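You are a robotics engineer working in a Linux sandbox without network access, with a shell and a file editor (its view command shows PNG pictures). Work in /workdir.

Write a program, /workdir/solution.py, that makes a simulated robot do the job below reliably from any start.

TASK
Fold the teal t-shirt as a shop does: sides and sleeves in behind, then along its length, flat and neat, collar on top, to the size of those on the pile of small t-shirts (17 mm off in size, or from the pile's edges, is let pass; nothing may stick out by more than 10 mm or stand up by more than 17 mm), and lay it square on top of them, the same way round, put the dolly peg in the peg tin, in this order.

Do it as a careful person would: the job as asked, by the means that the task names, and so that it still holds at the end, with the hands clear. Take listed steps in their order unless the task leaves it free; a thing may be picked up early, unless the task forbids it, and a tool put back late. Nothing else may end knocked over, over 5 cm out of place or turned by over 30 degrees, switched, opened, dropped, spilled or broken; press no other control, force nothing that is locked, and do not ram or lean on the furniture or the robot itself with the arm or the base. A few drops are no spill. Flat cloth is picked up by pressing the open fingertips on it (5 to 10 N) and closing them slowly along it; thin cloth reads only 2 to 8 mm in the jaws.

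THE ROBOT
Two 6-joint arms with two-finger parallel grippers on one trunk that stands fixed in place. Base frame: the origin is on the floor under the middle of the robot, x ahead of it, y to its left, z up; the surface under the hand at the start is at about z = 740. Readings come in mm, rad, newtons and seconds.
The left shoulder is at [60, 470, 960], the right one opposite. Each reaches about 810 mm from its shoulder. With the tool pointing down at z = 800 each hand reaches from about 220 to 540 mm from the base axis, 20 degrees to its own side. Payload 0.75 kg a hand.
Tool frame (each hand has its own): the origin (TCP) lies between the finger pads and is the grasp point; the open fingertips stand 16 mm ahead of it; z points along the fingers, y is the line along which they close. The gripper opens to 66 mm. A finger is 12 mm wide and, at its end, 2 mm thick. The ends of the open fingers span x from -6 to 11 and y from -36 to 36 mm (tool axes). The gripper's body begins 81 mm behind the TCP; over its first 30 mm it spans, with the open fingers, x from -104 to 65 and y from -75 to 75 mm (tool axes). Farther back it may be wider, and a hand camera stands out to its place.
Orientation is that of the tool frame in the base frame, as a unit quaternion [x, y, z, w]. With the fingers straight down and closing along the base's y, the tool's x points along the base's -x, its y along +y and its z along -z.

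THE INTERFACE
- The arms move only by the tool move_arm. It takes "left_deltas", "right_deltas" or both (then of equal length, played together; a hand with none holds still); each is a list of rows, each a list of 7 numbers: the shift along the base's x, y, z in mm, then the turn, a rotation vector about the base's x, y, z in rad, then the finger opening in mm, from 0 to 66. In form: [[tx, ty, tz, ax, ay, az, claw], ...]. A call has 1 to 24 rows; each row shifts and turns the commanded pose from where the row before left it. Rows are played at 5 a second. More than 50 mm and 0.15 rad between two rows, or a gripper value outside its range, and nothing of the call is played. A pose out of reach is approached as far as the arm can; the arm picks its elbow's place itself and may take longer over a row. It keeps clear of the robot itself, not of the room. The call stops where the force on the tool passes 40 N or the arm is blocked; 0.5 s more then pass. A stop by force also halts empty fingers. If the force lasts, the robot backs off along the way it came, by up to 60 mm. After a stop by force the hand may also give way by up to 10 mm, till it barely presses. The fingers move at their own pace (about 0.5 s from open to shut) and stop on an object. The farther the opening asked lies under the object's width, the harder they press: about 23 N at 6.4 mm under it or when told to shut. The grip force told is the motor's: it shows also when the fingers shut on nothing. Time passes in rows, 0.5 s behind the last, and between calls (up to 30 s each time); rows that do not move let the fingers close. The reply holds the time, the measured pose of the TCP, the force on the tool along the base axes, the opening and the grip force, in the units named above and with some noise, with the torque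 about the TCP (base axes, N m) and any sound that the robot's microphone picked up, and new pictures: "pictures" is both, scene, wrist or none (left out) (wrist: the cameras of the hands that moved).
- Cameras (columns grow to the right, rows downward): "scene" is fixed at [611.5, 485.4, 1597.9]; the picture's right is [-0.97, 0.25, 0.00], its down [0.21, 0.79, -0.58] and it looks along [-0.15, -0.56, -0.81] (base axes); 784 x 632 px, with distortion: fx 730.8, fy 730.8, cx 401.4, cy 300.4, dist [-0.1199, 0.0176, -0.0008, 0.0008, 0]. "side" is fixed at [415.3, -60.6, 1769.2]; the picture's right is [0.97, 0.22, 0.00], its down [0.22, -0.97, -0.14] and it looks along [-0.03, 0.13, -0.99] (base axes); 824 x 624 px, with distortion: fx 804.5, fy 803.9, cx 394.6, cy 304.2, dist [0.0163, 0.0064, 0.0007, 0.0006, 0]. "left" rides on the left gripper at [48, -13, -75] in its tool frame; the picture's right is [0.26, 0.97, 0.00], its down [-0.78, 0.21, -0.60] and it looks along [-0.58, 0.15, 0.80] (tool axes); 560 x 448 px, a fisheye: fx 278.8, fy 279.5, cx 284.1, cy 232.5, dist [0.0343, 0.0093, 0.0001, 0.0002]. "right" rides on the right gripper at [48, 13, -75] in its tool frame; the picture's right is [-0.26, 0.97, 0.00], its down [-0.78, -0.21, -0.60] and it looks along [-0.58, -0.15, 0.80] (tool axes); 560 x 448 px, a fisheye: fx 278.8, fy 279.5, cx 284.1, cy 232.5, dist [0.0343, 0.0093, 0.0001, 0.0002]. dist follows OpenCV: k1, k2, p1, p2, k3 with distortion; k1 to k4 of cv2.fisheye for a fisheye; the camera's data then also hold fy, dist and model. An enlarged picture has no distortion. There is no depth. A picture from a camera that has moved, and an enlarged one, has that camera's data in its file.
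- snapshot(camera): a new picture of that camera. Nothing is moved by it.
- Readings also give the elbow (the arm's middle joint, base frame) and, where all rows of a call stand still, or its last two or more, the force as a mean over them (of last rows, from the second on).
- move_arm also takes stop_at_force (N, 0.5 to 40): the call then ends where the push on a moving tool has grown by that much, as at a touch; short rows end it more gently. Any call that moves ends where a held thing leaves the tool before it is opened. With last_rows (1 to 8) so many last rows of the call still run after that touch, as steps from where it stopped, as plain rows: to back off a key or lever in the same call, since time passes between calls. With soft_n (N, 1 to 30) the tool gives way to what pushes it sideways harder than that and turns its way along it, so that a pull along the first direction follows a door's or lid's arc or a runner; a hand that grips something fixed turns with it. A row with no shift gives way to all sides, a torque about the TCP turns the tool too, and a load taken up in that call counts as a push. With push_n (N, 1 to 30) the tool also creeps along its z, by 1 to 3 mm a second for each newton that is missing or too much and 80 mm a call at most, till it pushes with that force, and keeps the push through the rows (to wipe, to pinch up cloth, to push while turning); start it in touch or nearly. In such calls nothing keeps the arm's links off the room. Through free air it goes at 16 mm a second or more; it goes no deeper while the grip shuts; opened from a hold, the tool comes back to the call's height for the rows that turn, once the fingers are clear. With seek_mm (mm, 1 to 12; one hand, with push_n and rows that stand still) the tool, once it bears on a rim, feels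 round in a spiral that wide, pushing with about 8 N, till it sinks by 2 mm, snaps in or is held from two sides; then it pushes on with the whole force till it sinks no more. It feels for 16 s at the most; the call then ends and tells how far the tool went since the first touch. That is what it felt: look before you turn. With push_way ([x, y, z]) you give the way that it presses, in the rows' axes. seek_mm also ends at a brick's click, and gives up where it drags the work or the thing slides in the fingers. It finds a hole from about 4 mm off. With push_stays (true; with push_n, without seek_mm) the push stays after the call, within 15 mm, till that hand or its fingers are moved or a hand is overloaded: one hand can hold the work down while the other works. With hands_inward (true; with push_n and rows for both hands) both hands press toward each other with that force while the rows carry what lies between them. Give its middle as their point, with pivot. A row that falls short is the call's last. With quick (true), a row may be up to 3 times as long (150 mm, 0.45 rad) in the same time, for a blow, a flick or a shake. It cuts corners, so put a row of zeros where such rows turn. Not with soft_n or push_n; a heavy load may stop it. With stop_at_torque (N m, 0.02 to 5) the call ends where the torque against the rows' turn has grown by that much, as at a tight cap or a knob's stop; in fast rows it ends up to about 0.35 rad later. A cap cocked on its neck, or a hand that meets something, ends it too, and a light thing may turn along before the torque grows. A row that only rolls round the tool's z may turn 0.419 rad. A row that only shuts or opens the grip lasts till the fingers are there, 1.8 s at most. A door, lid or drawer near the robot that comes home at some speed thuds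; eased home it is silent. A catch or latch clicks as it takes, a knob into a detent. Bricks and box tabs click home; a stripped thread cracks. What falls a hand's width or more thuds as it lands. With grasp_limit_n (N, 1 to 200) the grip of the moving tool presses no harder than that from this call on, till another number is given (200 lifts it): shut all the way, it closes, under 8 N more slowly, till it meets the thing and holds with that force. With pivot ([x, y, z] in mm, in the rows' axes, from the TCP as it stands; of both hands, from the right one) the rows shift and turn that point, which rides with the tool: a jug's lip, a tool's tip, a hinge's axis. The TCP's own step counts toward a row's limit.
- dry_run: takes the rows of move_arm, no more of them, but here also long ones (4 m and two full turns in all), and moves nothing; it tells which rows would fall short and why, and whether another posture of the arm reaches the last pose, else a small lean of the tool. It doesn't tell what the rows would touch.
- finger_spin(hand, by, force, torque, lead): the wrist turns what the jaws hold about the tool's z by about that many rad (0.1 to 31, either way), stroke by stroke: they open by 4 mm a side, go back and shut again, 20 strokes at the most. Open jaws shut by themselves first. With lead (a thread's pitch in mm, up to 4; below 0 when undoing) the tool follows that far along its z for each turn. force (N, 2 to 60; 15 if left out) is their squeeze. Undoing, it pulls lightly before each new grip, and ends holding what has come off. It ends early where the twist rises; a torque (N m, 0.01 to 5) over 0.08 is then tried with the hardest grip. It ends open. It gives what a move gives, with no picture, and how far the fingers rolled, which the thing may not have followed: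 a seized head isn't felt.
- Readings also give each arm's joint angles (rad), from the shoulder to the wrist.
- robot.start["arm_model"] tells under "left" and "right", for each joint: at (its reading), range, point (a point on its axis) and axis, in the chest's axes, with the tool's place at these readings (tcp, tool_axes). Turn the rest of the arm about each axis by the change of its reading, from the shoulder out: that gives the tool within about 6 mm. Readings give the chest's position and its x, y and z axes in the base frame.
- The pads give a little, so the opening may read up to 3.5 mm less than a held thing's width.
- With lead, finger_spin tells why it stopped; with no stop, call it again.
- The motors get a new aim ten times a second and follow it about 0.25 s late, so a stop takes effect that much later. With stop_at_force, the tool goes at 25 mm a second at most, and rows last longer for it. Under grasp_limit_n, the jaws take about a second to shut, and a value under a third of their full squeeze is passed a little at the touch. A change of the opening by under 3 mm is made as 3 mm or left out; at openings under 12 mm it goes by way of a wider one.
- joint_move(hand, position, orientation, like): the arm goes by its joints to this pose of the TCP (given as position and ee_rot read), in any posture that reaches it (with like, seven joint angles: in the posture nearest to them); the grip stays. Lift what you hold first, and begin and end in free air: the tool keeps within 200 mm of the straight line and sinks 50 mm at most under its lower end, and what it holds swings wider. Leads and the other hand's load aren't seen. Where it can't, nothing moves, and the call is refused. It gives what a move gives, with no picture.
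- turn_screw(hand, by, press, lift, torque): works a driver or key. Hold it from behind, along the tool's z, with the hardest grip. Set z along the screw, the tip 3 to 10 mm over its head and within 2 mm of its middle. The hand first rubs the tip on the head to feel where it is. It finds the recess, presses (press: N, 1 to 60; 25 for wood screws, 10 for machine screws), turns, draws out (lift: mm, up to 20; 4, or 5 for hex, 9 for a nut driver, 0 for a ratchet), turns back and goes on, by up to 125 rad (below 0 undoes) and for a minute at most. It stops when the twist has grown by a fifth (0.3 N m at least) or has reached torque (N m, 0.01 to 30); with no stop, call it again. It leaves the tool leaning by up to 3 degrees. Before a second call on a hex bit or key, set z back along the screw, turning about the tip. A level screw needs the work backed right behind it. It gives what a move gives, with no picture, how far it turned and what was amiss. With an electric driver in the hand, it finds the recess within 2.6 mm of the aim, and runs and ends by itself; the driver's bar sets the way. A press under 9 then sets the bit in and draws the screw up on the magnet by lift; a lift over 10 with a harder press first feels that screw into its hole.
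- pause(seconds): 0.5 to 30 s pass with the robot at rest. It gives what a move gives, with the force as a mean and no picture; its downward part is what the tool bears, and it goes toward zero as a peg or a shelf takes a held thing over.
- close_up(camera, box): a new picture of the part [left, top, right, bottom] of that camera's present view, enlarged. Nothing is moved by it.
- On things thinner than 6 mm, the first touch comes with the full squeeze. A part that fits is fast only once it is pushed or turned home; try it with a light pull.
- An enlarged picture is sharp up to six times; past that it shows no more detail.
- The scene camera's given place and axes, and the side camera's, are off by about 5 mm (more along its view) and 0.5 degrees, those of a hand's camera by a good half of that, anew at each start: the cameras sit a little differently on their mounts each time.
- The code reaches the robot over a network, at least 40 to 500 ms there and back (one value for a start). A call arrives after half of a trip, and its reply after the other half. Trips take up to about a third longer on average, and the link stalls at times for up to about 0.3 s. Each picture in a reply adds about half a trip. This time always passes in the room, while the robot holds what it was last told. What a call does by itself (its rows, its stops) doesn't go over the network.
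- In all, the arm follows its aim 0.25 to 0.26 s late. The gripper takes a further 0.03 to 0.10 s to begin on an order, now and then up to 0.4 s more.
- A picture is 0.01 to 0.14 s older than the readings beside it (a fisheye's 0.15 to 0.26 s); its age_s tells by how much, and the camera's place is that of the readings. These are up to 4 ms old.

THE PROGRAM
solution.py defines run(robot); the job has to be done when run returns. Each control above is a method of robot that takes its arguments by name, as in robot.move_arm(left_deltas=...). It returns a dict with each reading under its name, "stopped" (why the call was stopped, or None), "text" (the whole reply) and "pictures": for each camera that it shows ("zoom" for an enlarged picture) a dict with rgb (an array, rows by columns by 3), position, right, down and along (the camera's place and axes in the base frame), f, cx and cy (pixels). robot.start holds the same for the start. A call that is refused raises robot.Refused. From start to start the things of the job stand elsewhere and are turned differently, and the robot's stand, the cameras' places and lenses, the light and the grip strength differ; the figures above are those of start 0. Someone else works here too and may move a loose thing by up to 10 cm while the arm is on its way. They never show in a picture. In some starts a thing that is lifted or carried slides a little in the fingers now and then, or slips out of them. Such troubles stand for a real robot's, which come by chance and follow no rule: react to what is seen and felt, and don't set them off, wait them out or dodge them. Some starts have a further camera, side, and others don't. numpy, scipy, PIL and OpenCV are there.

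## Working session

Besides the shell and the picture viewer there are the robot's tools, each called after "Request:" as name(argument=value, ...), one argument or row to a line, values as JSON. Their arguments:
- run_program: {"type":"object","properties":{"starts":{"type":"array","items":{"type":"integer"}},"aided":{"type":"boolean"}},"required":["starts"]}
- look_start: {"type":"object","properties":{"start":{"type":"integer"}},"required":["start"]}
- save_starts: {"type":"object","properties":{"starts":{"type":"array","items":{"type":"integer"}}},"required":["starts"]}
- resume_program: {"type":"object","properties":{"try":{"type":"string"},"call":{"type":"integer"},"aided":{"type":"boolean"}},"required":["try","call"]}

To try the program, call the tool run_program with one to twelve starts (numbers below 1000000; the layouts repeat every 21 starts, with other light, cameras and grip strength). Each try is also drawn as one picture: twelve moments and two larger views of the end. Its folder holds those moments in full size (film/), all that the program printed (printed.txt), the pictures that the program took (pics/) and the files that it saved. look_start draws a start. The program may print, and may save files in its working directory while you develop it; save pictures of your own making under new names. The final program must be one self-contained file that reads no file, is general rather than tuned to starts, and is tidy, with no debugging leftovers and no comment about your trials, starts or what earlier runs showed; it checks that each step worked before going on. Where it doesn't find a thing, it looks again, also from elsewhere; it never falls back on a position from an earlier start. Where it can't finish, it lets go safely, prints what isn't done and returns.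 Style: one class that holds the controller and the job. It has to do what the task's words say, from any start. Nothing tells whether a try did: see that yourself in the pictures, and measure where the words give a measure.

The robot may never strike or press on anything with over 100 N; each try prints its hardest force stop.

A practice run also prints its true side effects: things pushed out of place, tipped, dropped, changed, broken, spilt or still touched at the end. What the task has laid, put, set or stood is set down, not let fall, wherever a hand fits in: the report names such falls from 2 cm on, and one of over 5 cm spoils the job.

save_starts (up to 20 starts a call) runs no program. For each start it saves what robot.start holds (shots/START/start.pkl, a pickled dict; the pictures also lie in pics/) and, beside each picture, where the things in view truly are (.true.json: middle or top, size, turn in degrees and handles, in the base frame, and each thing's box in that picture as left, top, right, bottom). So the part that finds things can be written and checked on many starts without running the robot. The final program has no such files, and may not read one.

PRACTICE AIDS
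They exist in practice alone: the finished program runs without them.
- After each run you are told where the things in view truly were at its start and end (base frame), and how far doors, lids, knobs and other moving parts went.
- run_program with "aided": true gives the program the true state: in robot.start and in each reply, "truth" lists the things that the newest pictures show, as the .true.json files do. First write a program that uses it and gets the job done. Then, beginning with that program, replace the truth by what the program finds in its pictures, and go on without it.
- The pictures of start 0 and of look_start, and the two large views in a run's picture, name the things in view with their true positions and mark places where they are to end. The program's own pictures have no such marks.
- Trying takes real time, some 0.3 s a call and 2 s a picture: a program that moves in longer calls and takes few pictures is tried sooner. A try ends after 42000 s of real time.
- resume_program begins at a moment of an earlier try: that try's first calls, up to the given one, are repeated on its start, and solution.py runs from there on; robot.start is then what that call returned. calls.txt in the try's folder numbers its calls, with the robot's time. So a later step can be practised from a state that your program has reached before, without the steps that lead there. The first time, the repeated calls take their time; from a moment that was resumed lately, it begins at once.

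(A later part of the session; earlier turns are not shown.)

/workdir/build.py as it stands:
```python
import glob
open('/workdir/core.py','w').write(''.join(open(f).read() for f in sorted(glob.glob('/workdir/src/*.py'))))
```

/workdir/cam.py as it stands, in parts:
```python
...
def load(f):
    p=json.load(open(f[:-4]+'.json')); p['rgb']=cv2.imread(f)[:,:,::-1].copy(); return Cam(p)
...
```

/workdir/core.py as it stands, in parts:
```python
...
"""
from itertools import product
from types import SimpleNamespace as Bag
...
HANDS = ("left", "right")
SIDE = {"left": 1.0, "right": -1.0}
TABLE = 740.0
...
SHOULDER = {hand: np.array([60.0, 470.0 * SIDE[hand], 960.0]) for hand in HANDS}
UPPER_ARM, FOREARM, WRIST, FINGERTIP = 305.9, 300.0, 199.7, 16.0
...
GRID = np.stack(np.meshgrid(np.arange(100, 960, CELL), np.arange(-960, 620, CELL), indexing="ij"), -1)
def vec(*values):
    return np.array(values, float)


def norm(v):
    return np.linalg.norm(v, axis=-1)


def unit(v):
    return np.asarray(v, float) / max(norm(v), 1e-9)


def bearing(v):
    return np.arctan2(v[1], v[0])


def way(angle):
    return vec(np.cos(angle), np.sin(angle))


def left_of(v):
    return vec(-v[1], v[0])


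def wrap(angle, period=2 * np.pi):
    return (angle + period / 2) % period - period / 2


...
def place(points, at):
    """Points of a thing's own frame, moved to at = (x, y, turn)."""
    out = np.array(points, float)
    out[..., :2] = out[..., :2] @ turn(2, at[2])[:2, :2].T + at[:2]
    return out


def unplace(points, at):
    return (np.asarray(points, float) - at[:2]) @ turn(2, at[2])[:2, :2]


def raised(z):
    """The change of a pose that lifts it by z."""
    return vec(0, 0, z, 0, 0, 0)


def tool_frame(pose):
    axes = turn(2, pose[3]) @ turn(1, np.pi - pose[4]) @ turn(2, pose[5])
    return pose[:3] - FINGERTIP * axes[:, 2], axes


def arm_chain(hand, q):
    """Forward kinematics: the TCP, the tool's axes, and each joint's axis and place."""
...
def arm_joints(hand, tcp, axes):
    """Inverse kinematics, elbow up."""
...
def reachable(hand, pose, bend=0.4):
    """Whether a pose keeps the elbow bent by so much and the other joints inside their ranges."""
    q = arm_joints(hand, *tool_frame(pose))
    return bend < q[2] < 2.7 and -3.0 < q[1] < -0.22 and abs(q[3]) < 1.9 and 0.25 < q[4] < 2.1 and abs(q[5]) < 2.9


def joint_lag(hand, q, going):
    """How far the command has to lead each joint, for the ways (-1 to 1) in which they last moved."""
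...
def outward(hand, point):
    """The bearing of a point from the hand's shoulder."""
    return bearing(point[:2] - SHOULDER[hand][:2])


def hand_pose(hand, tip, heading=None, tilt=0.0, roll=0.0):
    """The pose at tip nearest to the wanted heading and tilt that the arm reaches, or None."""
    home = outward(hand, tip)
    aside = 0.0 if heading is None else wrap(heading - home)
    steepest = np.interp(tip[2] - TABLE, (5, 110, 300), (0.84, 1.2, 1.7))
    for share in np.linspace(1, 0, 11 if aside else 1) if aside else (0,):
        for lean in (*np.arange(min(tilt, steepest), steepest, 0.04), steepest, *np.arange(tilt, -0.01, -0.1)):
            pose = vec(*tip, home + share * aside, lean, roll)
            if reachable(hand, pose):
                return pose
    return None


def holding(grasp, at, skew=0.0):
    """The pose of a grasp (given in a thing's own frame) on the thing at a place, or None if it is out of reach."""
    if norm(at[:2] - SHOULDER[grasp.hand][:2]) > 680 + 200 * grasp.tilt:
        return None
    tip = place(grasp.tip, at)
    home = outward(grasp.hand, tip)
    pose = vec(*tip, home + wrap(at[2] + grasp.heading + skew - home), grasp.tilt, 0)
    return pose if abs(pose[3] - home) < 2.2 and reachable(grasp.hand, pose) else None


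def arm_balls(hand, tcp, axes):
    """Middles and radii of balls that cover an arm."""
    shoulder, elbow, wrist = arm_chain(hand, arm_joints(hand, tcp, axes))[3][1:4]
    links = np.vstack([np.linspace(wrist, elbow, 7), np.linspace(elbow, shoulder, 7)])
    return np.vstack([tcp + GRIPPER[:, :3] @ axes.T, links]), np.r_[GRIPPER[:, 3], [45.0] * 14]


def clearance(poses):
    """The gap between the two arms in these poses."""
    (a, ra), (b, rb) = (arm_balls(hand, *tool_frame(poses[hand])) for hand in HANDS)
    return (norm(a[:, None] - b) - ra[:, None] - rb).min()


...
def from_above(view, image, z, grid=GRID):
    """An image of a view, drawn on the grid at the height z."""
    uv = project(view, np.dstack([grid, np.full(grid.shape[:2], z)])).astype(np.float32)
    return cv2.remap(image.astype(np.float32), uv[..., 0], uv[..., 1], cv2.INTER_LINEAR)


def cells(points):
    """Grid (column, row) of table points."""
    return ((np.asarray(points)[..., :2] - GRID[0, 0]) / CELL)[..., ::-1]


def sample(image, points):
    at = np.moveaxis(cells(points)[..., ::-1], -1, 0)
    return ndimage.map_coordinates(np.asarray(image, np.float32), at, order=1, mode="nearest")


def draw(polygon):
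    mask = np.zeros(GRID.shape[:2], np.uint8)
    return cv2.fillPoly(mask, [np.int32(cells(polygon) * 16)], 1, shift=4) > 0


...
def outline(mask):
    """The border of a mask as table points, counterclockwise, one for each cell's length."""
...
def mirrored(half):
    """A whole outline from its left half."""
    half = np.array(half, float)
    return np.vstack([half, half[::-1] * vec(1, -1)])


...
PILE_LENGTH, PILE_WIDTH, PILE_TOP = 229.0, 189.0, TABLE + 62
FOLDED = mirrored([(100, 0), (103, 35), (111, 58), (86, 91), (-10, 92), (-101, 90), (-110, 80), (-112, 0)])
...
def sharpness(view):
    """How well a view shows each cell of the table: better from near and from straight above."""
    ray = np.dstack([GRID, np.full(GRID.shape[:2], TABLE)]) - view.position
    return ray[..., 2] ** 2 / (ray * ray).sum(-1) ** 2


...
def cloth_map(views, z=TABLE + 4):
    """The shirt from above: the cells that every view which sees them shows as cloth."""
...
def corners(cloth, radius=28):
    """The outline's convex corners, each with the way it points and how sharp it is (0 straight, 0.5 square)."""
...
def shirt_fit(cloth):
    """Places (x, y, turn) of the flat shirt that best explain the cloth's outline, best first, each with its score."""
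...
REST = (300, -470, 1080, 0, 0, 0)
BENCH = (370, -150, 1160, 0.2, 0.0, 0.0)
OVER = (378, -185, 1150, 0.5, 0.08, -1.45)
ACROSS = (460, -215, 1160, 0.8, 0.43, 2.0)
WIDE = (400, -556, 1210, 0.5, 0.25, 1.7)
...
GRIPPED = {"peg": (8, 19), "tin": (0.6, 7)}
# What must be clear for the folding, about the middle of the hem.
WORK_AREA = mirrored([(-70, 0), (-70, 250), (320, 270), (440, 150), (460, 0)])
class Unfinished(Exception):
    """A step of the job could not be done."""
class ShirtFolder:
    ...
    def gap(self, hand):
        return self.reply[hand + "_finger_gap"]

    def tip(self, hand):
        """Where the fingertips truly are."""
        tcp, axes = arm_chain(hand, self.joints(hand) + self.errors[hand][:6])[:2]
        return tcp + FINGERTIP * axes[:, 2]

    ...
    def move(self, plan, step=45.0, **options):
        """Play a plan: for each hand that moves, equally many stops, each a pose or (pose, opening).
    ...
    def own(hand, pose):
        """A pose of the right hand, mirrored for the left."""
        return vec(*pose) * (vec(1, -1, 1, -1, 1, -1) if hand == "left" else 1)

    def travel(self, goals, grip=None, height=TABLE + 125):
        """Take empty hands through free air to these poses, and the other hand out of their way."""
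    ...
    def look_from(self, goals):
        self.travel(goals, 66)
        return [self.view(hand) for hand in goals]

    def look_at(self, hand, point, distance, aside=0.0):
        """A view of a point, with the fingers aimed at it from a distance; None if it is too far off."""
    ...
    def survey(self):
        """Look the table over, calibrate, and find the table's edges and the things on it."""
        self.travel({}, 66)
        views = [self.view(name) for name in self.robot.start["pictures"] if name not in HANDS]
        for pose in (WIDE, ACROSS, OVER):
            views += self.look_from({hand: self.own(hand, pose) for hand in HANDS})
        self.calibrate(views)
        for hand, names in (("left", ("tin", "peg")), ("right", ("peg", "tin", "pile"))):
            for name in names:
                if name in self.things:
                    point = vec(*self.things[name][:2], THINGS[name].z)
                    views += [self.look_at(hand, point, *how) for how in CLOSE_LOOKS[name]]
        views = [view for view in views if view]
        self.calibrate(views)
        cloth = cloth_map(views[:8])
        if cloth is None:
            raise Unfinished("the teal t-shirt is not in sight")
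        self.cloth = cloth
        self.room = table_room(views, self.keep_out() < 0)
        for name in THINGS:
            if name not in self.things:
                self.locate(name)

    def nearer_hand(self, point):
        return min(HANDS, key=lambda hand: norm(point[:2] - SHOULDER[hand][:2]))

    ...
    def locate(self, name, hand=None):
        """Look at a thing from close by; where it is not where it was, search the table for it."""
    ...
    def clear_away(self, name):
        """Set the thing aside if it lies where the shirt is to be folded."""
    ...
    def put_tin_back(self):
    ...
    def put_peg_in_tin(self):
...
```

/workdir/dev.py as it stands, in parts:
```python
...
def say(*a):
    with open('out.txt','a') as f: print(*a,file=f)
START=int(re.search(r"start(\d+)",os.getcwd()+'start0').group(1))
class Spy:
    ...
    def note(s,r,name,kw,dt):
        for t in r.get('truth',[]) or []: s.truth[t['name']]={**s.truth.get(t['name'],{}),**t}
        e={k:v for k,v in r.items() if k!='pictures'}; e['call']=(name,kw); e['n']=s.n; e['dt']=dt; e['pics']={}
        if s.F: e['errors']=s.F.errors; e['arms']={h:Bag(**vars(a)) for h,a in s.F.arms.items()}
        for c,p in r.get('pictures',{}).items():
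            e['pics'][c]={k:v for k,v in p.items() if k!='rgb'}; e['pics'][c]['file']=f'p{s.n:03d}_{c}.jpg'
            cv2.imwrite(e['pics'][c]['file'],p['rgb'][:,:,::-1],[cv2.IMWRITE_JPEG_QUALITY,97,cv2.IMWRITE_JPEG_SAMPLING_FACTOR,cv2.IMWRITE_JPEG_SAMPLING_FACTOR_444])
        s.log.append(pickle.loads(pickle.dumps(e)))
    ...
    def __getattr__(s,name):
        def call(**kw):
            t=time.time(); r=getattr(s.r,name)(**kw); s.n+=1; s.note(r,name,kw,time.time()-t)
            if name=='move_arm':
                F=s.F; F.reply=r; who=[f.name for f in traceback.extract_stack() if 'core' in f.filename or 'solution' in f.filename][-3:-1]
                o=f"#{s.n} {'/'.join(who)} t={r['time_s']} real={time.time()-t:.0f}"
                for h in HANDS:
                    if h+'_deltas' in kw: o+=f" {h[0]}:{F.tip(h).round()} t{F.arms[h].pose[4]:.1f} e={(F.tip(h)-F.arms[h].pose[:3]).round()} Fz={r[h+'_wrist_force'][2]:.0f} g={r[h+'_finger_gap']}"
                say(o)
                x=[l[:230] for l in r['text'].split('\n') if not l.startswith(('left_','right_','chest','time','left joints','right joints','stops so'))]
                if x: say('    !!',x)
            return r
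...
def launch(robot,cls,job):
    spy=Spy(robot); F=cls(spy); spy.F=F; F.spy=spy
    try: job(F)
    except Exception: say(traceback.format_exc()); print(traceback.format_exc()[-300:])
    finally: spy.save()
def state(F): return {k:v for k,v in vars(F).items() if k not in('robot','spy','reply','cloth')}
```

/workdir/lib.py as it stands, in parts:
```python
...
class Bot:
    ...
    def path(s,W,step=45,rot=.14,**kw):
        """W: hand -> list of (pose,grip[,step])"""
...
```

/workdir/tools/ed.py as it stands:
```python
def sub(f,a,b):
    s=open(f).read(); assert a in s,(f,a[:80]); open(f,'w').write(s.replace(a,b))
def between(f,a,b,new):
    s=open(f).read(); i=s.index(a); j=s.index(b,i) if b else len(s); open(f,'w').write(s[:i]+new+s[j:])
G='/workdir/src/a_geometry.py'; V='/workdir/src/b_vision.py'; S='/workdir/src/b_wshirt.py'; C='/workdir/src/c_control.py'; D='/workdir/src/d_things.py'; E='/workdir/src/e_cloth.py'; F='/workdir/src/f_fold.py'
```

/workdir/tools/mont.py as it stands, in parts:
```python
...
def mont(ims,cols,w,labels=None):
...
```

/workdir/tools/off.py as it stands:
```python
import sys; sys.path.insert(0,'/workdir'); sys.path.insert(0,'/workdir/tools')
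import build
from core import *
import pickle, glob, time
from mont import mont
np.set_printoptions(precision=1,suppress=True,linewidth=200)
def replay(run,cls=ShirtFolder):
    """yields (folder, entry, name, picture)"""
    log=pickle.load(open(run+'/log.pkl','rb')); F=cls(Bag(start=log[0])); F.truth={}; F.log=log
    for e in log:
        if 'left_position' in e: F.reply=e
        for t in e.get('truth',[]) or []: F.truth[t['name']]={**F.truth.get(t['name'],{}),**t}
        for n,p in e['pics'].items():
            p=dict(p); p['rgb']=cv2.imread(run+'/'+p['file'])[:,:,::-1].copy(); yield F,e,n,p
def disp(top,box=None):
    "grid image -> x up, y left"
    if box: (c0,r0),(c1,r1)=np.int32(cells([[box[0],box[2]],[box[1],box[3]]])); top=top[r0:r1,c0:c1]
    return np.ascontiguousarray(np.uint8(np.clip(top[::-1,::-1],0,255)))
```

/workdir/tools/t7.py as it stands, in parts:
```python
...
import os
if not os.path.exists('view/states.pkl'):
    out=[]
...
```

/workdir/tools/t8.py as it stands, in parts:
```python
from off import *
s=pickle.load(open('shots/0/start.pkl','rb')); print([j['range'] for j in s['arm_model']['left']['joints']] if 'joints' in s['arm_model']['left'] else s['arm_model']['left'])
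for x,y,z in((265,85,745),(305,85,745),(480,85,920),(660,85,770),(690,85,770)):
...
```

```bash
cd /workdir && python - <<'E'
import sys; sys.path.insert(0,'/workdir/tools')
from ed import *
between(G,'def hand_pose(','def holding(','')
between(G,'def clearance(',None,'''def balls_gap(a, b):
    return (norm(a[0][:, None] - b[0]) - a[1][:, None] - b[1]).min()


def clearance(poses):
    """The gap between the two arms in these poses."""
    return balls_gap(*(arm_balls(hand, *tool_frame(poses[hand])) for hand in HANDS))


def pose_options(hand, tip, heading, tilt):
    """The poses with the fingertips at tip that the arm reaches, the nearest to a heading and tilt first."""
    if norm(tip - SHOULDER[hand]) > 815:
        return
    home = outward(hand, tip)
    heading = home + wrap(heading - home)
    steepest = np.interp(tip[2] - TABLE, (5, 110, 300), (0.84, 1.2, 1.7))
    headings = {heading, *(home + np.arange(-2.1, 2.2, 0.14))}
    tilts = {min(tilt, steepest), *np.arange(steepest, 0, -0.07)}
    for cost, h, t in sorted((abs(h - heading) + 0.7 * abs(t - tilt), h, t) for h in headings for t in tilts):
        pose = vec(*tip, h, t, 0)
        tcp_way = vec(*(np.sin(t) * way(h)), -np.cos(t))
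        if norm(tip - (WRIST + FINGERTIP) * tcp_way - SHOULDER[hand]) < 600 and reachable(hand, pose):
            yield Bag(pose=pose, cost=cost, balls=arm_balls(hand, *tool_frame(pose)))


def poses_at(tips, likes):
    """For each hand a pose at its tip, near its liked (heading, tilt), the hands clear of each other; or None."""
    for count in (1, 12, 70):
        options = [list(islice(pose_options(hand, tips[hand], *likes[hand]), count)) for hand in tips]
        for choice in sorted(product(*options), key=lambda choice: sum(option.cost for option in choice)):
            if len(choice) == 1 or balls_gap(choice[0].balls, choice[1].balls) > 18:
                return {hand: option.pose for hand, option in zip(tips, choice)}
    return None


''')
sub(G,'from itertools import product','from itertools import islice, product')
sub(G,'tcp_way','along')
E
cat > src/e_cloth.py <<'E'
    # ---- Handling cloth

    def look_at_shirt(self):
        """Map the shirt from above, from more places where some of its outline is hidden."""
        views, before = [], self.cloth
        shift = vec(0, np.clip(before.centre[1], -110, 110), 0, 0, 0, 0)
        for pose in (BENCH, OVER, ACROSS, WIDE):
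            views += self.look_from({hand: self.own(hand, pose) + shift * (pose is BENCH) for hand in HANDS})
            if pose is BENCH:
                views += [self.view(name) for name in self.robot.start["pictures"] if name not in HANDS]
            cloth = cloth_map(views)
            if cloth and (cloth.hidden < 0.02 or pose is WIDE):
                self.cloth = cloth
                return cloth
        raise Unfinished("the teal t-shirt is not in sight")

    def pinch_poses(self, bites):
        """The poses for bites: a point on the cloth's edge, the way out there, and how deep and along what to close."""
        likes = {}
        for hand, bite in bites.items():
            home = outward(hand, bite.point)
            likes[hand] = home + wrap(bite.closing + np.pi / 2 - home, np.pi), 0.1
        middles = {hand: bite.point - bite.depth * bite.out for hand, bite in bites.items()}
        poses = poses_at({h: vec(*(middles[h] + 4 * way(outward(h, middles[h]))), self.arms[h].floor) for h in bites}, likes)
        for hand in poses or ():
            poses[hand][:2] = middles[hand] + 4 * way(poses[hand][3])
        return poses

    def edge_shift(self, view, point):
        """How far the cloth's edge about a point lies from the map's in a close view."""
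        patch = point + GRID[:56, :56] - GRID[28, 28]
        seen = from_above(view, view.free & (view.masks.teal | ~view.masks.dark), TABLE + 6, patch) > 0.99
        seen &= norm(patch - point) < 50
        cloth = from_above(view, view.masks.teal, TABLE + 6, patch)[seen]
        shifts = [vec(*shift) for shift in product(np.arange(-16, 17, 2), repeat=2)]
        return min(shifts, key=lambda s: abs(sample(self.cloth.mask, patch[seen] - s) - cloth).sum() + 0.25 * s @ s)

    def pinch(self, bites):
        """Press the open fingertips on the cloth and close them. Returns whether every hand holds cloth."""
        poses = self.pinch_poses(bites)
        if poses is None or not self.travel({hand: pose + raised(42) for hand, pose in poses.items()}, self.OPENING):
            return False
        for hand, pose in poses.items():
            pose[:2] += self.edge_shift(self.view(hand), bites[hand].point)
        self.move({hand: [(pose + raised(20), bites[hand].opening), pose - raised(2)] for hand, pose in poses.items()}, step=15)
        for _ in range(4):
            deeper = {}
            for hand in poses:
                reach = norm(self.tip(hand)[:2] - SHOULDER[hand][:2])
                push = self.reply[hand + "_wrist_force"][2] - 2000 / reach
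                if push < 4.5 and self.arms[hand].pose[2] > TABLE - 22:
                    deeper[hand] = [self.arms[hand].pose - raised((8 - push) * reach ** 2 / 440e3)]
            if not deeper or not self.move(deeper):
                break
        self.move({hand: [(None, 0)] for hand in poses})
        for hand in poses:
            self.arms[hand].pinched = self.arms[hand].pose[3:5].copy()
            self.arms[hand].floor = min(self.tip(hand)[2], (self.arms[hand].floor + self.tip(hand)[2]) / 2)
        return self.holds(poses)

    def holds(self, hands):
        return all(self.gap(hand) > 0.8 for hand in hands)

    def lead(self, tracks, spin=0.0, step=45.0):
        """Lead the held cloth along tracks (x, y, height over the table), turning the hands by spin on the way."""
        plan = {hand: [] for hand in tracks}
        for stops in zip(*tracks.values()):
            for hand in tracks:
                self.arms[hand].pinched[0] += spin / len(tracks[hand])
            tips = {hand: vec(*stop) + vec(0, 0, self.arms[hand].floor) for hand, stop in zip(tracks, stops)}
            likes = {hand: self.arms[hand].pinched for hand in tracks}
            for _ in range(40):
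                poses = poses_at(tips, likes)
                if poses:
                    break
                tips = {hand: tip - 4 * vec(*way(outward(hand, tip)), 0) for hand, tip in tips.items()}
            else:
                return False
            for hand in tracks:
                plan[hand].append(poses[hand])
        return self.move(plan, step) and self.holds(tracks)

    def release(self, strokes):
        """Open, and stroke each hand's pinch flat on the way out."""
        plan = {}
        for hand, stroke in strokes.items():
            pose = self.arms[hand].pose
            out = self.between(hand, pose, pose + vec(*stroke, 0, 0, 0, 0), 0.999)
            plan[hand] = [(None, self.PARTING), out, out + raised(50)]
        self.move(plan, step=25)

    def put_down(self):
        """After a slip or a miss, lay what the hands still hold down toward the robot, and let go."""
        holding = [hand for hand in HANDS if self.holds([hand])]
        empty = [hand for hand in HANDS if hand not in holding]
        height = max([self.tip(hand)[2] - TABLE for hand in holding], default=0)
        if height > 120 and empty:
            self.move({empty[0]: [self.arms[empty[0]].pose + raised(30), self.own(empty[0], REST)]})
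            self.lead({holding[0]: [self.on_bench(400, 0, 470), self.on_bench(0, 0, 14)]})
        elif height > 30:
            self.lead({hand: [vec(*self.tip(hand)[:2], 20)] for hand in holding})
        self.release({hand: vec(0, 0) for hand in HANDS if self.arms[hand].grip < 10} or {"left": vec(0, 0)})

    def on_bench(self, x, y, height):
        return place(vec(x, y, height), self.bench)

    def corner_bite(self, corner, depth=None):
        return Bag(point=corner.point, out=corner.out, depth=depth or self.DEPTH, closing=bearing(corner.out), opening=self.OPENING)

    def lay(self, bites, width=None):
        """Take the shirt by two points, let it hang, pull it taut, and lay it out toward the robot."""
        if not self.pinch(bites):
            return False
        held = {hand: self.tip(hand)[:2] for hand in HANDS}
        span = held["left"] - held["right"]
        spin, half = wrap(self.bench[2] + np.pi / 2 - bearing(span)), max(norm(span) / 2, 90)

        def abreast(*stops):
            return {hand: [self.on_bench(x, SIDE[hand] * half, z) for x, z in stops] for hand in HANDS}

        high, middle = abreast((330, HANG)), (held["left"] + held["right"]) / 2
        tracks = {hand: [vec(*held[hand], 60)] for hand in HANDS}
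        for share in (0.5, 1):
            centre = middle + share * (self.on_bench(330, 0, 0)[:2] - middle)
            for hand in HANDS:
                tracks[hand].append(vec(*(centre + SIDE[hand] * half * way(bearing(span) + share * spin)), 60 + share * (HANG - 60)))
        if not self.lead(tracks, spin):
            return False
        while half < (width or 460) / 2:
            apart, half = norm(self.tip("left") - self.tip("right")), half + 11
            if not self.lead(abreast((330, HANG))):
                return False
            if norm(self.tip("left") - self.tip("right")) - apart < 11 and 2 * half - norm(self.tip("left") - self.tip("right")) > 12:
                half -= 7
                break
        far = next(x for x in np.arange(520, 300, -10) if poses_at(
            {hand: track[0] + vec(0, 0, TABLE + 4) for hand, track in abreast((x, HANG)).items()}, {h: (0, 1.3) for h in HANDS}))
        self.lead(abreast((far, HANG)))
        self.peek()
        if not self.lead(abreast((far - 90, HANG - 70), (50, 45), (0, self.LOW)), step=self.LAY_STEP):
            return False
        self.release({hand: -self.STROKE * way(self.bench[2]) for hand in HANDS})
        return True

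    def drag(self, hand, bite, goal):
        """Pull the shirt over the table by one point."""
        if not self.pinch({hand: bite}):
            return False
        if not self.lead({hand: [vec(*self.tip(hand)[:2], 30), vec(*goal, 30), vec(*goal, 12)]}):
            return False
        self.release({hand: vec(0, 0)})
        return True

    def free_pair(self, cloth):
        """Two corners to hang a crumpled shirt by: a heap's farthest apart, else those that last hung free."""
        def merit(pair):
            span = pair[0].point - pair[1].point
            if cloth.area < 55000:
                return norm(span) + 60 * (pair[0].sharp + pair[1].sharp) + 30 * np.sign(span[1])
            beyond = ((cloth.outline - pair[0].point) @ -left_of(unit(span))).max()
            ahead = sum(unplace(corner.point, self.bench)[0] for corner in pair)
            return 0.5 * ahead + 200 * (pair[0].sharp + pair[1].sharp) - abs(norm(span) - 305) - beyond - 1000 * (span[1] < 0)

        return sorted(permutations(corners(cloth), 2), key=merit, reverse=True)

    def spread_once(self, cloth):
        pair = self.free_pair(cloth)[0]
        bites = {hand: self.corner_bite(corner, 24 if cloth.area < 55000 else None) for hand, corner in zip(HANDS, pair)}
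        if cloth.area < 55000:
            for bite in bites.values():
                bite.opening, bite.closing = 56, bite.closing + np.pi / 2
        if self.pinch_poses(bites):
            return self.lay(bites)
        lost = max(HANDS, key=lambda hand: norm(bites[hand].point - SHOULDER[hand][:2]))
        hand = self.nearer_hand(bites[lost].point)
        return self.drag(hand, bites[lost], self.on_bench(150, SIDE[lost] * (90 if hand != lost else 130), 0)[:2])

    # ---- Folding

    def frame(self, cloth, at):
        """The shirt's frame made exact: along its straight sides, from the middle of its near end."""
        for _ in range(2):
            local = unplace(cloth.outline, at)
            hem = np.percentile(local[abs(local[:, 1]) < 70, 0], 25)
            lower = local[(local[:, 0] > hem + 40) & (local[:, 0] < hem + 190)]
            lines = [np.polyfit(*(lower[side * lower[:, 1] > 0] - vec(hem, 0)).T, 1) for side in (1, -1)]
            slope, middle = np.mean(lines, axis=0)
            at = vec(*place(vec(hem, middle), at), at[2] + slope)
        return at

    def edge_bite(self, cloth, at, toward, closing=None, within=(-np.inf, np.inf), **how):
        """A bite at the outline's farthest point toward an angle (shirt's frame), within a stretch of its length."""
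        local = unplace(cloth.outline, at)
        reach = np.where((local[:, 0] > within[0]) & (local[:, 0] < within[1]), local @ way(toward), -np.inf)
        point = cloth.outline[reach > reach.max() - 1.5].mean(0)
        closing = toward if closing is None else closing
        return Bag(**{"point": point, "out": way(at[2] + toward), "closing": at[2] + closing, "depth": self.DEPTH,
                      "opening": self.OPENING, **how})

    def pull_sleeves(self, cloth, at):
        """Pull both sleeves out at once."""
        top = unplace(cloth.outline, at)[:, 0].max()
        bites = {hand: self.edge_bite(cloth, at, SIDE[hand] * 1.5, within=(top - 215, top - 70)) for hand in HANDS}
        if not self.pinch(bites):
            return False
        tracks = {}
        for hand, bite in bites.items():
            start = unplace(self.tip(hand)[:2], at)
            end = vec(np.clip(start[0] + 10, top - 170, top - 125), SIDE[hand] * np.clip(abs(start[1]) + 50, 0, 226))
            tracks[hand] = [place(vec(*stop), at) for stop in ((*start, 35), (*end, 30), (*end, self.LOW))]
        if not self.lead(tracks, step=25):
            return False
        self.release({hand: self.STROKE * way(at[2] + SIDE[hand] * 1.5) for hand in HANDS})
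        return True

    def fold_over(self, bites, edge, inward, landing):
        """Fold the cloth over by two bites so that its new edge runs through a point, square to the way inward."""
        if not self.pinch(bites):
            return False
        tracks = {}
        for hand in bites:
            start = self.tip(hand)[:2]
            radius = (edge - start) @ inward - self.SLACK
            tracks[hand] = [vec(*(start + inward * radius * (1 - np.cos(a))),
                                self.ARCH * radius * np.sin(a) + landing[hand] * min(a / 1.5, 1))
                            for a in np.arange(1, 7) * np.pi / 6]
        if not self.lead(tracks, step=30):
            return False
        self.peek()
        self.release({hand: self.STROKE * inward for hand in bites})
        return True

    def fold_side(self, cloth, at, hand, second):
        side, other = SIDE[hand], HANDS[hand == "left"]
        bites = {hand: self.edge_bite(cloth, at, side * 1.45, within=(180, 360)),
                 other: self.edge_bite(cloth, at, side * 2.36, within=(-50, 60))}
        return self.fold_over(bites, place(vec(0, side * 93), at), -side * way(at[2] + np.pi / 2),
                              {hand: self.LOW + 4 + 8 * second, other: self.LOW + 2})

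    def fold_hem(self, cloth, at):
        top = unplace(cloth.outline, at)[:, 0].max()
        bites = {hand: self.edge_bite(cloth, at, SIDE[hand] * 2.36, SIDE[hand] * 1.17, (-50, 60), depth=18, opening=44) for hand in HANDS}
        return self.fold_over(bites, place(vec(top - 234, 0), at), way(at[2]), {hand: self.LOW + 14 for hand in HANDS})

    def pile_place(self):
        """The pile's place, its x toward the collars."""
        at = self.locate("pile", "right")
        view = self.view("right")
        top = from_above(view, view.masks.pile, PILE_TOP - 5)
        return max((at, at + vec(0, 0, np.pi)), key=lambda at: top[draw(place(FOLDED, at))].mean())

    def put_on_pile(self, cloth, at, pile):
        local = unplace(cloth.outline, at)
        start, length = local[:, 0].min(), np.ptp(local[:, 0])
        middle = local[(local[:, 0] > start + 20) & (local[:, 0] < start + 150), 1]
        middle = (np.percentile(middle, 25) + np.percentile(middle, 75)) / 2
        edge = local[abs(local[:, 1] - middle) < 15, 0].min()
        bite = Bag(point=place(vec(edge, middle), at), out=-way(at[2]), closing=at[2], depth=self.BITE - 25, opening=50)
        if not self.pinch({"right": bite}):
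            return False
        held, rest = self.tip("right")[:2], PILE_TOP - TABLE
        end = -length / 2 + 12
        if not self.lead({"right": [vec(*held, 50), vec(*(held + 70 * way(at[2])), length + 20)]}):
            return False
        self.peek()
        if not self.lead({"right": [vec(*(held + 70 * way(at[2]) + place(vec(end + length, 0), pile)) / 2, rest + length + 30),
                                    place(vec(end + length + 25, 0, rest + length + 15), pile)]}, wrap(pile[2] - at[2]) - np.pi, 35):
            return False
        self.peek()
        if not self.lead({"right": [place(vec(end + 25, 0, rest + 30), pile), place(vec(end, 0, rest + 14), pile)]}, step=25):
            return False
        self.peek()
        self.release({"right": -self.STROKE * way(pile[2])})
        return True

E
python - <<'E'
import sys; sys.path.insert(0,'/workdir/tools')
from ed import *
sub(G,'islice, product','islice, permutations, product')
sub(C,'# What must be clear','# The height from which the shirt hangs free.\nHANG = 440.0\n# What must be clear')
sub(E,"high, middle = abreast((330, HANG)), (held","middle = (held")
E
cat >> dev.py <<'E'
def shirt(F,tag):
    t=F.spy.truth.get('teal t-shirt',{})
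    say('== ',tag,f"n={F.spy.n} area={F.cloth.area:.0f} hid={F.cloth.hidden:.2f} duck={len(F.cloth.duck)}",t.get('own_corners'),t.get('neck'),t.get('lies_open'),t.get('top_z'))
    num=0;den=1e-12
    for v in F.cloth.views:
        w=from_above(v,v.free,TABLE+4)*sharpness(v)**2*(6 if v.name=='side' else 1); num=num+w[...,None]*from_above(v,v.rgb/F.white[v.name]*220,TABLE+4); den=den+w
    c=Bag(**vars(F.cloth)); c.views=None; c.depth=None; c.top=np.uint8(np.clip(num/den[...,None],0,255)); c.tag=tag; c.truth=t; c.n=F.spy.n; c.bench=F.bench
    pickle.dump(c,open(f'm{F.spy.n:03d}.pkl','wb'))
E
cat > tools/maps.py <<'E'
from off import *
# maps.py out cols width runs...
out,cols,w=sys.argv[1],int(sys.argv[2]),int(sys.argv[3]); ims=[]
lo,hi=(int(os.environ.get(k,d)) for k,d in(('LO',0),('HI',99))) if (os:=__import__('os')) else 0
for r in sys.argv[4:]:
    row=[]
    for f in sorted(glob.glob(r+'/m[0-9]*.pkl'))[lo:hi]:
        c=pickle.load(open(f,'rb')); im=c.top[:,:,::-1].copy()
        if os.environ.get('OUT'): cv2.polylines(im,[np.int32(cells(c.outline))],True,(0,0,255),1)
        y=c.centre[1] if abs(c.centre[1])>120 else 0; y=np.clip(y,-650,300)
        im=disp(im,(210,810,y-300,y+300)); im=cv2.resize(im,(w,w),interpolation=cv2.INTER_CUBIC)
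        cv2.putText(im,f"{r.split('start')[-1]}:{c.n} {c.tag} {c.area/1000:.0f}k z{c.truth.get('top_z',740)-740:.0f}",(3,14),0,.45,(0,0,200),1); row.append(im)
    ims+=row+[np.zeros((w,w,3),np.uint8)]*(-len(row)%cols)
cv2.imwrite(out,mont(ims,cols,w))
E
cat > solution.py <<'E'
import sys; sys.path.insert(0,'/workdir')
from dev import *
STARTS=[0,1,2,3,4,5,6,7,8,9,11,12]
v=STARTS.index(START) if START in STARTS else 0
class X(ShirtFolder):
    DEPTH=(10,14,18)[v%3]; OPENING=(30,36,42)[v%3]; STROKE=(0,30)[v//3%2]; LOW=(6,12)[v//6]; PARTING=26; LAY_STEP=(45,30)[v%2]; SLACK=4; ARCH=.8; BITE=(34,42)[v%2]
    def peek(s): s.robot.snapshot(camera='scene')
def job(F):
    F.survey(); say('things',F.things)
    x0=next(x for x in range(275,400,5) if sample(F.room,np.array([[x,150.],[x,-150]])).min()>18); F.bench=vec(x0,0,0); say('bench',F.bench)
    for n in('tin','peg'): F.clear_away(n); say('cleared',n,F.things)
    for k in range(6):
        c=F.look_at_shirt(); shirt(F,'spread'); fit=shirt_fit(c)[0]; say('fit',fit)
        if fit.score>620 and c.area>100000 and len(c.duck)<30 and abs(wrap(fit.at[2]))<.4: break
        if not F.spread_once(c): F.put_down()
    else: return
    at=F.frame(c,fit.at); say('frame',at)
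    if not F.pull_sleeves(c,at): F.put_down()
    c=F.look_at_shirt(); shirt(F,'sleeves'); at=F.frame(c,at); say('frame',at)
    for i,h in enumerate(HANDS):
        if not F.fold_side(c,at,h,i): F.put_down()
        c=F.look_at_shirt(); shirt(F,'side')
    at=F.frame(c,at); say('frame',at)
    if not F.fold_hem(c,at): F.put_down()
    pile=F.pile_place(); say('pile',pile)
    c=F.look_at_shirt(); shirt(F,'hem')
    if not F.put_on_pile(c,at,pile): F.put_down()
    vs=[F.look_at('right',vec(*pile[:2],820),300,a) for a in(0,.8)]; F.cloth=cloth_map([x for x in vs if x],PILE_TOP+15); shirt(F,'pile')
    F.put_tin_back(); F.put_peg_in_tin(); F.travel({}); print('done')
def run(robot): launch(robot,X,job)
E
python build.py
cat > tools/fake.py <<'E'
"""dry test of a job against a fake robot that follows its commands and replays pictures"""
from off import *
import dev,os
class Fake:
    class Refused(Exception): pass
    def __init__(s,start): 
        s.start=start; s.state={k:v for k,v in start.items() if k!='pictures'}; s.t=0
        s.cmd={h:[vec(*start[h+'_position']),Rotation.from_quat(start[h+'_ee_rot']).as_matrix()] for h in HANDS}
    def move_arm(s,**kw):
        for h in HANDS:
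            R=kw.get(h+'_deltas')
            if R is None: continue
            assert 1<=len(R)<=24
            for r in R:
                assert norm(r[:3])<=50 and norm(r[3:6])<=.15 and 0<=r[6]<=66,r
                s.cmd[h]=[s.cmd[h][0]+r[:3],Rotation.from_rotvec(r[3:6]).as_matrix()@s.cmd[h][1]]
            q=arm_joints(h,*s.cmd[h]); p,A=arm_chain(h,q-joint_lag(h,q,np.zeros(6)))[:2]
            s.state.update({h+'_position':list(p),h+'_ee_rot':list(Rotation.from_matrix(A).as_quat()),h+'_finger_gap':max(R[-1][6],3),h+'_wrist_force':[0,0,12]}); n=len(R)
        s.t+=n*.2+.5; s.state.update(time_s=round(s.t,1),stopped=None,text='')
        return dict(s.state)
    def snapshot(s,camera): return {'pictures':{camera:s.start['pictures'][camera]}}
E
cat > tools/t9.py <<'E'
from fake import *
import solution
S_=pickle.load(open('view/states.pkl','rb')); byname={c.name:c for c in S_}
os.makedirs('/tmp/fk',exist_ok=True); st=pickle.load(open('shots/0/start.pkl','rb')); os.chdir('/tmp/fk'); open('out.txt','w')
def job(F):
    F.bench=vec(290,0,0); F.edge_shift=lambda v,p:vec(0,0)
    for n in (S_[0].name,'008:33:16'):
        F.cloth=c=byname[n]; t=time.time(); dev.say(n,c.area,F.spread_once(c),time.time()-t); F.travel({h:F.own(h,BENCH) for h in HANDS})
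    F.cloth=c=byname['008:33:24']; at=F.frame(c,shirt_fit(c)[0].at); dev.say(at)
    for f in(lambda:F.pull_sleeves(c,at),lambda:F.fold_side(c,at,'left',0),lambda:F.fold_side(c,at,'right',1)):
        t=time.time(); dev.say(f(),time.time()-t); F.travel({h:F.own(h,BENCH) for h in HANDS})
    m=draw(place(mirrored([(0,0),(0,93),(380,93),(410,40),(410,0)]),at)); F.cloth=c=Bag(mask=m,outline=outline(m))
    t=time.time(); dev.say(F.fold_hem(c,at),time.time()-t)
    m=draw(place(mirrored([(180,0),(180,93),(380,93),(410,40),(410,0)]),at)); F.cloth=c=Bag(mask=m,outline=outline(m))
    t=time.time(); dev.say(F.put_on_pile(c,at,vec(530,-600,.3)),time.time()-t); F.put_down()
dev.launch(Fake(st),solution.X,job)
E
python tools/t9.py; cut -c1-170 /tmp/fk/out.txt
```

```text
007:27:10 75852.0 False 0.047237396240234375
#1 travel t=2.1 real=0 l:[ 368.  156. 1104.] t0.0 e=[ -2.   6. -56.] Fz=12 g=66.0 r:[ 369. -154. 1107.] t0.0 e=[ -1.  -4. -53.] Fz=12 g=66.0
    !! ['']
#2 pinch/travel t=6.0 real=0 l:[598.  74. 801.] t0.6 e=[-5.  2. 15.] Fz=12 g=30.0 r:[ 495. -177.  807.] t0.1 e=[-4. -2. 21.] Fz=12 g=30.0
    !! ['']
#5 lay/pinch t=7.3 real=0 l:[604.  71. 757.] t0.6 e=[ 1. -1. 15.] Fz=12 g=30.0 r:[ 495. -177.  753.] t0.1 e=[-3. -2. 11.] Fz=12 g=30.0
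    !! ['']
#6 lay/pinch t=8.0 real=0 l:[604.  71. 757.] t0.6 e=[ 1. -1. 15.] Fz=12 g=3 r:[ 495. -177.  753.] t0.1 e=[-3. -2. 11.] Fz=12 g=3
    !! ['']
#7 lay/lead t=11.7 real=0 l:[ 618.  137. 1240.] t1.0 e=[-2.  1. 49.] Fz=12 g=3 r:[ 626. -132. 1210.] t1.1 e=[ 6.  3. 21.] Fz=12 g=3
    !! ['']
#8 lay/lead t=12.4 real=0 l:[ 616.  147. 1228.] t1.0 e=[-4.  0. 37.] Fz=12 g=3 r:[ 627. -144. 1203.] t1.0 e=[ 7.  3. 15.] Fz=12 g=3
    !! ['']
#9 lay/lead t=13.1 real=0 l:[ 618.  158. 1230.] t1.0 e=[-2.  0. 39.] Fz=12 g=3 r:[ 618. -157. 1225.] t1.0 e=[-2.  0. 37.] Fz=12 g=3
    !! ['']
#10 lay/lead t=13.8 real=0 l:[ 618.  169. 1229.] t1.0 e=[-2.  0. 39.] Fz=12 g=3 r:[ 618. -168. 1225.] t1.0 e=[-2.  0. 37.] Fz=12 g=3
    !! ['']
#11 lay/lead t=14.5 real=0 l:[ 618.  180. 1229.] t1.0 e=[-2.  0. 39.] Fz=12 g=3 r:[ 618. -179. 1225.] t1.0 e=[-2.  0. 36.] Fz=12 g=3
    !! ['']
#12 lay/lead t=15.2 real=0 l:[ 627.  188. 1208.] t0.9 e=[ 7. -2. 17.] Fz=12 g=3 r:[ 627. -188. 1203.] t0.9 e=[ 7.  2. 15.] Fz=12 g=3
    !! ['']
#13 lay/lead t=15.9 real=0 l:[ 617.  201. 1229.] t0.9 e=[-3. -0. 38.] Fz=12 g=3 r:[ 617. -201. 1224.] t0.9 e=[-3.  1. 36.] Fz=12 g=3
    !! ['']
#14 lay/lead t=16.6 real=0 l:[ 618.  212. 1229.] t0.9 e=[-2. -0. 38.] Fz=12 g=3 r:[ 617. -212. 1225.] t0.9 e=[-3.  1. 36.] Fz=12 g=3
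    !! ['']
#15 lay/lead t=17.3 real=0 l:[ 617.  223. 1229.] t0.9 e=[-3. -0. 38.] Fz=12 g=3 r:[ 617. -223. 1224.] t0.9 e=[-3.  1. 36.] Fz=12 g=3
    !! ['']
#16 lay/lead t=18.0 real=0 l:[ 627.  233. 1208.] t0.9 e=[ 7. -2. 18.] Fz=12 g=3 r:[ 617. -234. 1224.] t0.9 e=[-3.  1. 35.] Fz=12 g=3
    !! ['']
#17 lay/lead t=20.1 real=0 l:[ 786.  230. 1205.] t1.7 e=[ 6. -4. 15.] Fz=12 g=3 r:[ 785. -228. 1201.] t1.7 e=[ 5.  6. 13.] Fz=12 g=3
    !! ['']
#19 lay/lead t=25.0 real=0 l:[286. 234. 777.] t0.2 e=[-4. -1. 21.] Fz=12 g=3 r:[ 286. -233.  773.] t0.1 e=[-4.  1. 18.] Fz=12 g=3
    !! ['']
#20 lay/release t=26.3 real=0 l:[294. 227. 841.] t0.2 e=[ 4. -8. 34.] Fz=12 g=26.0 r:[ 294. -226.  836.] t0.1 e=[ 4.  8. 32.] Fz=12 g=26.0
    !! ['']
008:33:16 96248.0 True 0.2934250831604004
#21 travel t=29.2 real=0 l:[ 366.  154. 1139.] t0.0 e=[ -4.   4. -21.] Fz=12 g=26.0 r:[ 367. -151. 1138.] t0.0 e=[ -3.  -1. -22.] Fz=12 g=26.0
    !! ['']
[282.3   1.6  -0. ]
#22 pinch/travel t=32.7 real=0 l:[589. 211. 809.] t0.1 e=[-1.  1. 17.] Fz=12 g=30.0 r:[ 532. -171.  807.] t0.1 e=[-1. -2. 16.] Fz=12 g=30.0
    !! ['']
#25 pull_sleeves/pinch t=34.0 real=0 l:[588. 211. 761.] t0.1 e=[-2.  2. 12.] Fz=12 g=30.0 r:[ 531. -171.  758.] t0.1 e=[-2. -2. 12.] Fz=12 g=30.0
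    !! ['']
#26 pull_sleeves/pinch t=34.7 real=0 l:[588. 211. 761.] t0.1 e=[-2.  2. 12.] Fz=12 g=3 r:[ 531. -171.  758.] t0.1 e=[-2. -2. 12.] Fz=12 g=3
    !! ['']
#27 pull_sleeves/lead t=36.6 real=0 l:[560. 214. 775.] t0.1 e=[-4. -3. 14.] Fz=12 g=3 r:[ 537. -222.  772.] t0.1 e=[-2. -1. 13.] Fz=12 g=3
    !! ['']
#28 pull_sleeves/release t=38.1 real=0 l:[571. 209. 857.] t0.1 e=[ 7. -8. 45.] Fz=12 g=26.0 r:[ 547. -216.  852.] t0.1 e=[ 8.  5. 42.] Fz=12 g=26.0
    !! ['']
True 0.05658316612243652
#29 travel t=41.0 real=0 l:[ 364.  151. 1140.] t0.0 e=[ -6.   1. -20.] Fz=12 g=26.0 r:[ 365. -150. 1139.] t0.0 e=[ -5.   0. -21.] Fz=12 g=26.0
    !! ['']
#30 pinch/travel t=44.5 real=0 l:[590. 210. 814.] t0.1 e=[ 0.  1. 16.] Fz=12 g=30.0 r:[305. 147. 808.] t0.4 e=[-2. -0. 12.] Fz=12 g=30.0
    !! ['']
#33 fold_over/pinch t=45.8 real=0 l:[589. 211. 767.] t0.1 e=[-1.  1. 13.] Fz=12 g=30.0 r:[305. 147. 763.] t0.4 e=[-1. -0. 12.] Fz=12 g=30.0
    !! ['']
#34 fold_over/pinch t=46.5 real=0 l:[589. 211. 767.] t0.1 e=[-1.  1. 13.] Fz=12 g=3 r:[305. 147. 763.] t0.4 e=[-1. -0. 12.] Fz=12 g=3
    !! ['']
#35 fold_over/lead t=50.8 real=0 l:[583. -39. 788.] t0.7 e=[ 3. -2. 17.] Fz=12 g=3 r:[305.  51. 785.] t0.5 e=[ 4.  2. 19.] Fz=12 g=3
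    !! ['']
#37 fold_over/release t=52.3 real=0 l:[587. -42. 872.] t0.7 e=[ 7. -6. 51.] Fz=12 g=26.0 r:[307.  57. 861.] t0.5 e=[ 6.  8. 45.] Fz=12 g=26.0
    !! ['']
True 0.14586973190307617
#38 travel t=55.6 real=0 l:[ 367.  153. 1140.] t0.0 e=[ -3.   3. -20.] Fz=12 g=26.0 r:[307.  56. 910.] t0.0 e=[ -63.  206. -250.] Fz=12 g=26.0
    !! ['']
#39 travel t=58.9 real=0 l:[ 367.  153. 1140.] t0.0 e=[ -3.   3. -20.] Fz=12 g=26.0 r:[ 368. -153. 1140.] t0.0 e=[ -2.  -3. -20.] Fz=12 g=26.0
    !! ['']
#40 pinch/travel t=62.6 real=0 l:[ 299. -154.  817.] t0.4 e=[-1. -1. 13.] Fz=12 g=30.0 r:[ 532. -170.  817.] t0.1 e=[ 1. -1. 17.] Fz=12 g=30.0
    !! ['']
#43 fold_over/pinch t=63.9 real=0 l:[ 299. -152.  771.] t0.4 e=[-1.  0. 11.] Fz=12 g=30.0 r:[ 531. -171.  770.] t0.1 e=[-1. -2. 14.] Fz=12 g=30.0
    !! ['']
#44 fold_over/pinch t=64.6 real=0 l:[ 299. -152.  771.] t0.4 e=[-1.  0. 11.] Fz=12 g=3 r:[ 531. -171.  770.] t0.1 e=[-1. -2. 14.] Fz=12 g=3
    !! ['']
#45 fold_over/lead t=67.7 real=0 l:[305. -38. 790.] t0.4 e=[ 2.  2. 16.] Fz=12 g=3 r:[534. -38. 793.] t0.3 e=[-2.  1. 11.] Fz=12 g=3
    !! ['']
#47 fold_over/release t=69.2 real=0 l:[310. -49. 870.] t0.4 e=[ 6. -9. 47.] Fz=12 g=26.0 r:[541. -30. 881.] t0.3 e=[ 4. 10. 49.] Fz=12 g=26.0
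    !! ['']
True 0.07516956329345703
#48 travel t=71.9 real=0 l:[ 367.  154. 1141.] t0.0 e=[ -3.   4. -19.] Fz=12 g=26.0 r:[ 368. -153. 1140.] t0.0 e=[ -2.  -3. -20.] Fz=12 g=26.0
    !! ['']
#49 pinch/travel t=74.8 real=0 l:[303.  76. 830.] t0.1 e=[-0. -1. 22.] Fz=12 g=30.0 r:[295. -76. 828.] t0.5 e=[-1.  1. 22.] Fz=12 g=30.0
    !! ['']
#52 fold_over/pinch t=76.1 real=0 l:[302.  78. 783.] t0.1 e=[-1. -0. 19.] Fz=12 g=44.0 r:[295. -77. 781.] t0.5 e=[-1.  0. 19.] Fz=12 g=44.0
    !! ['']
#53 fold_over/pinch t=76.8 real=0 l:[302.  78. 783.] t0.1 e=[-1. -0. 19.] Fz=12 g=3 r:[295. -77. 781.] t0.5 e=[-1.  0. 19.] Fz=12 g=3
    !! ['']
#54 fold_over/lead t=81.1 real=0 l:[615.  67. 804.] t0.5 e=[ 1.  1. 10.] Fz=12 g=3 r:[613. -86. 810.] t0.5 e=[ 4.  3. 17.] Fz=12 g=3
    !! ['']
#56 fold_over/release t=82.6 real=0 l:[622.  60. 896.] t0.5 e=[ 8. -6. 52.] Fz=12 g=26.0 r:[617. -84. 892.] t0.5 e=[ 8.  5. 49.] Fz=12 g=26.0
    !! ['']
True 0.11678338050842285
#57 pinch/travel t=86.3 real=0 l:[ 303.  466. 1116.] t0.0 e=[ 3. -4. 36.] Fz=12 g=30.0 r:[466.   2. 825.] t0.2 e=[-4.  3. 11.] Fz=12 g=30.0
    !! ['']
#59 put_on_pile/pinch t=87.6 real=0 r:[466.   0. 780.] t0.2 e=[-4.  2.  9.] Fz=12 g=50.0
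    !! ['']
#60 put_on_pile/pinch t=88.3 real=0 r:[466.   0. 780.] t0.2 e=[-4.  2.  9.] Fz=12 g=3
    !! ['']
#61 put_on_pile/lead t=90.6 real=0 r:[ 541.    1. 1045.] t0.9 e=[ 5.  3. 16.] Fz=12 g=3
    !! ['']
#63 put_on_pile/lead t=95.5 real=0 r:[ 683. -555. 1103.] t0.9 e=[ 6. -0. 18.] Fz=12 g=3
    !! ['']
#65 put_on_pile/lead t=99.0 real=0 r:[ 434. -631.  885.] t0.2 e=[ 3. -0. 33.] Fz=12 g=3
    !! ['']
#67 put_on_pile/release t=100.3 real=0 r:[ 437. -631.  940.] t0.2 e=[ 6. -0. 37.] Fz=12 g=26.0
    !! ['']
True 0.07548904418945312
#68 put_down/lead t=102.4 real=0 l:[302. 463. 815.] t0.1 e=[-1. -3. 20.] Fz=12 g=30.0 r:[ 436. -628.  814.] t0.2 e=[-1.  3. 18.] Fz=12 g=26.0
    !! ['']
#69 put_down/release t=103.7 real=0 l:[310. 464. 874.] t0.1 e=[ 7. -2. 30.] Fz=12 g=26.0
    !! ['']
```

```bash
cd /workdir && python - <<'E'
import sys; sys.path.insert(0,'/workdir/tools')
from ed import *
sub(E,"return all(self.gap(hand) > 0.8 for hand in hands)","return all(self.arms[hand].grip == 0 and self.gap(hand) > 0.8 for hand in hands)")
sub(E,"self.arms[hand].floor = min(self.tip(hand)[2], (self.arms[hand].floor + self.tip(hand)[2]) / 2)","self.arms[hand].floor = min(self.tip(hand)[2], TABLE + 8, self.arms[hand].floor + 3)")
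sub(G,"sorted((abs(h - heading) + 0.7 * abs(t - tilt), h, t) for","sorted(((h - heading) ** 2 + 0.6 * (t - tilt) ** 2, h, t) for")
between(E,'    def spread_once','    # ---- Folding','''    def spread_once(self, cloth):
        for pair in self.free_pair(cloth)[:12]:
            bites = {hand: self.corner_bite(corner) for hand, corner in zip(HANDS, pair)}
            if cloth.area < 55000:
                for bite in bites.values():
                    bite.depth, bite.opening, bite.closing = 24, 56, bite.closing + np.pi / 2
            if self.pinch_poses(bites):
                return self.lay(bites)
            for hand, other in (HANDS, HANDS[::-1]):
                if not self.pinch_poses({hand: bites[hand]}) and self.pinch_poses({other: bites[hand]}):
                    return self.drag(other, bites[hand], self.on_bench(170, SIDE[hand] * 70, 0)[:2])
        corner = min(corners(cloth), key=lambda corner: norm(corner.point - self.on_bench(100, 0, 0)[:2]))
        goal = corner.point + 130 * unit(self.on_bench(150, 0, 0)[:2] - cloth.centre)
        return self.drag(self.nearer_hand(corner.point), self.corner_bite(corner), goal)

''')
sub('/workdir/dev.py',"if x: say('    !!',x)","if any(x): say('    !!',x)")
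E
python tools/t9.py; grep -v '^#' /tmp/fk/out.txt | cut -c1-170; grep -c . /tmp/fk/out.txt
```

```text
007:27:10 75852.0 True 0.6135485172271729
008:33:16 96248.0 True 0.2959873676300049
[282.3   1.6  -0. ]
True 0.04914045333862305
True 0.09904122352600098
True 0.07495331764221191
True 0.13664507865905762
True 0.07627534866333008
71
```

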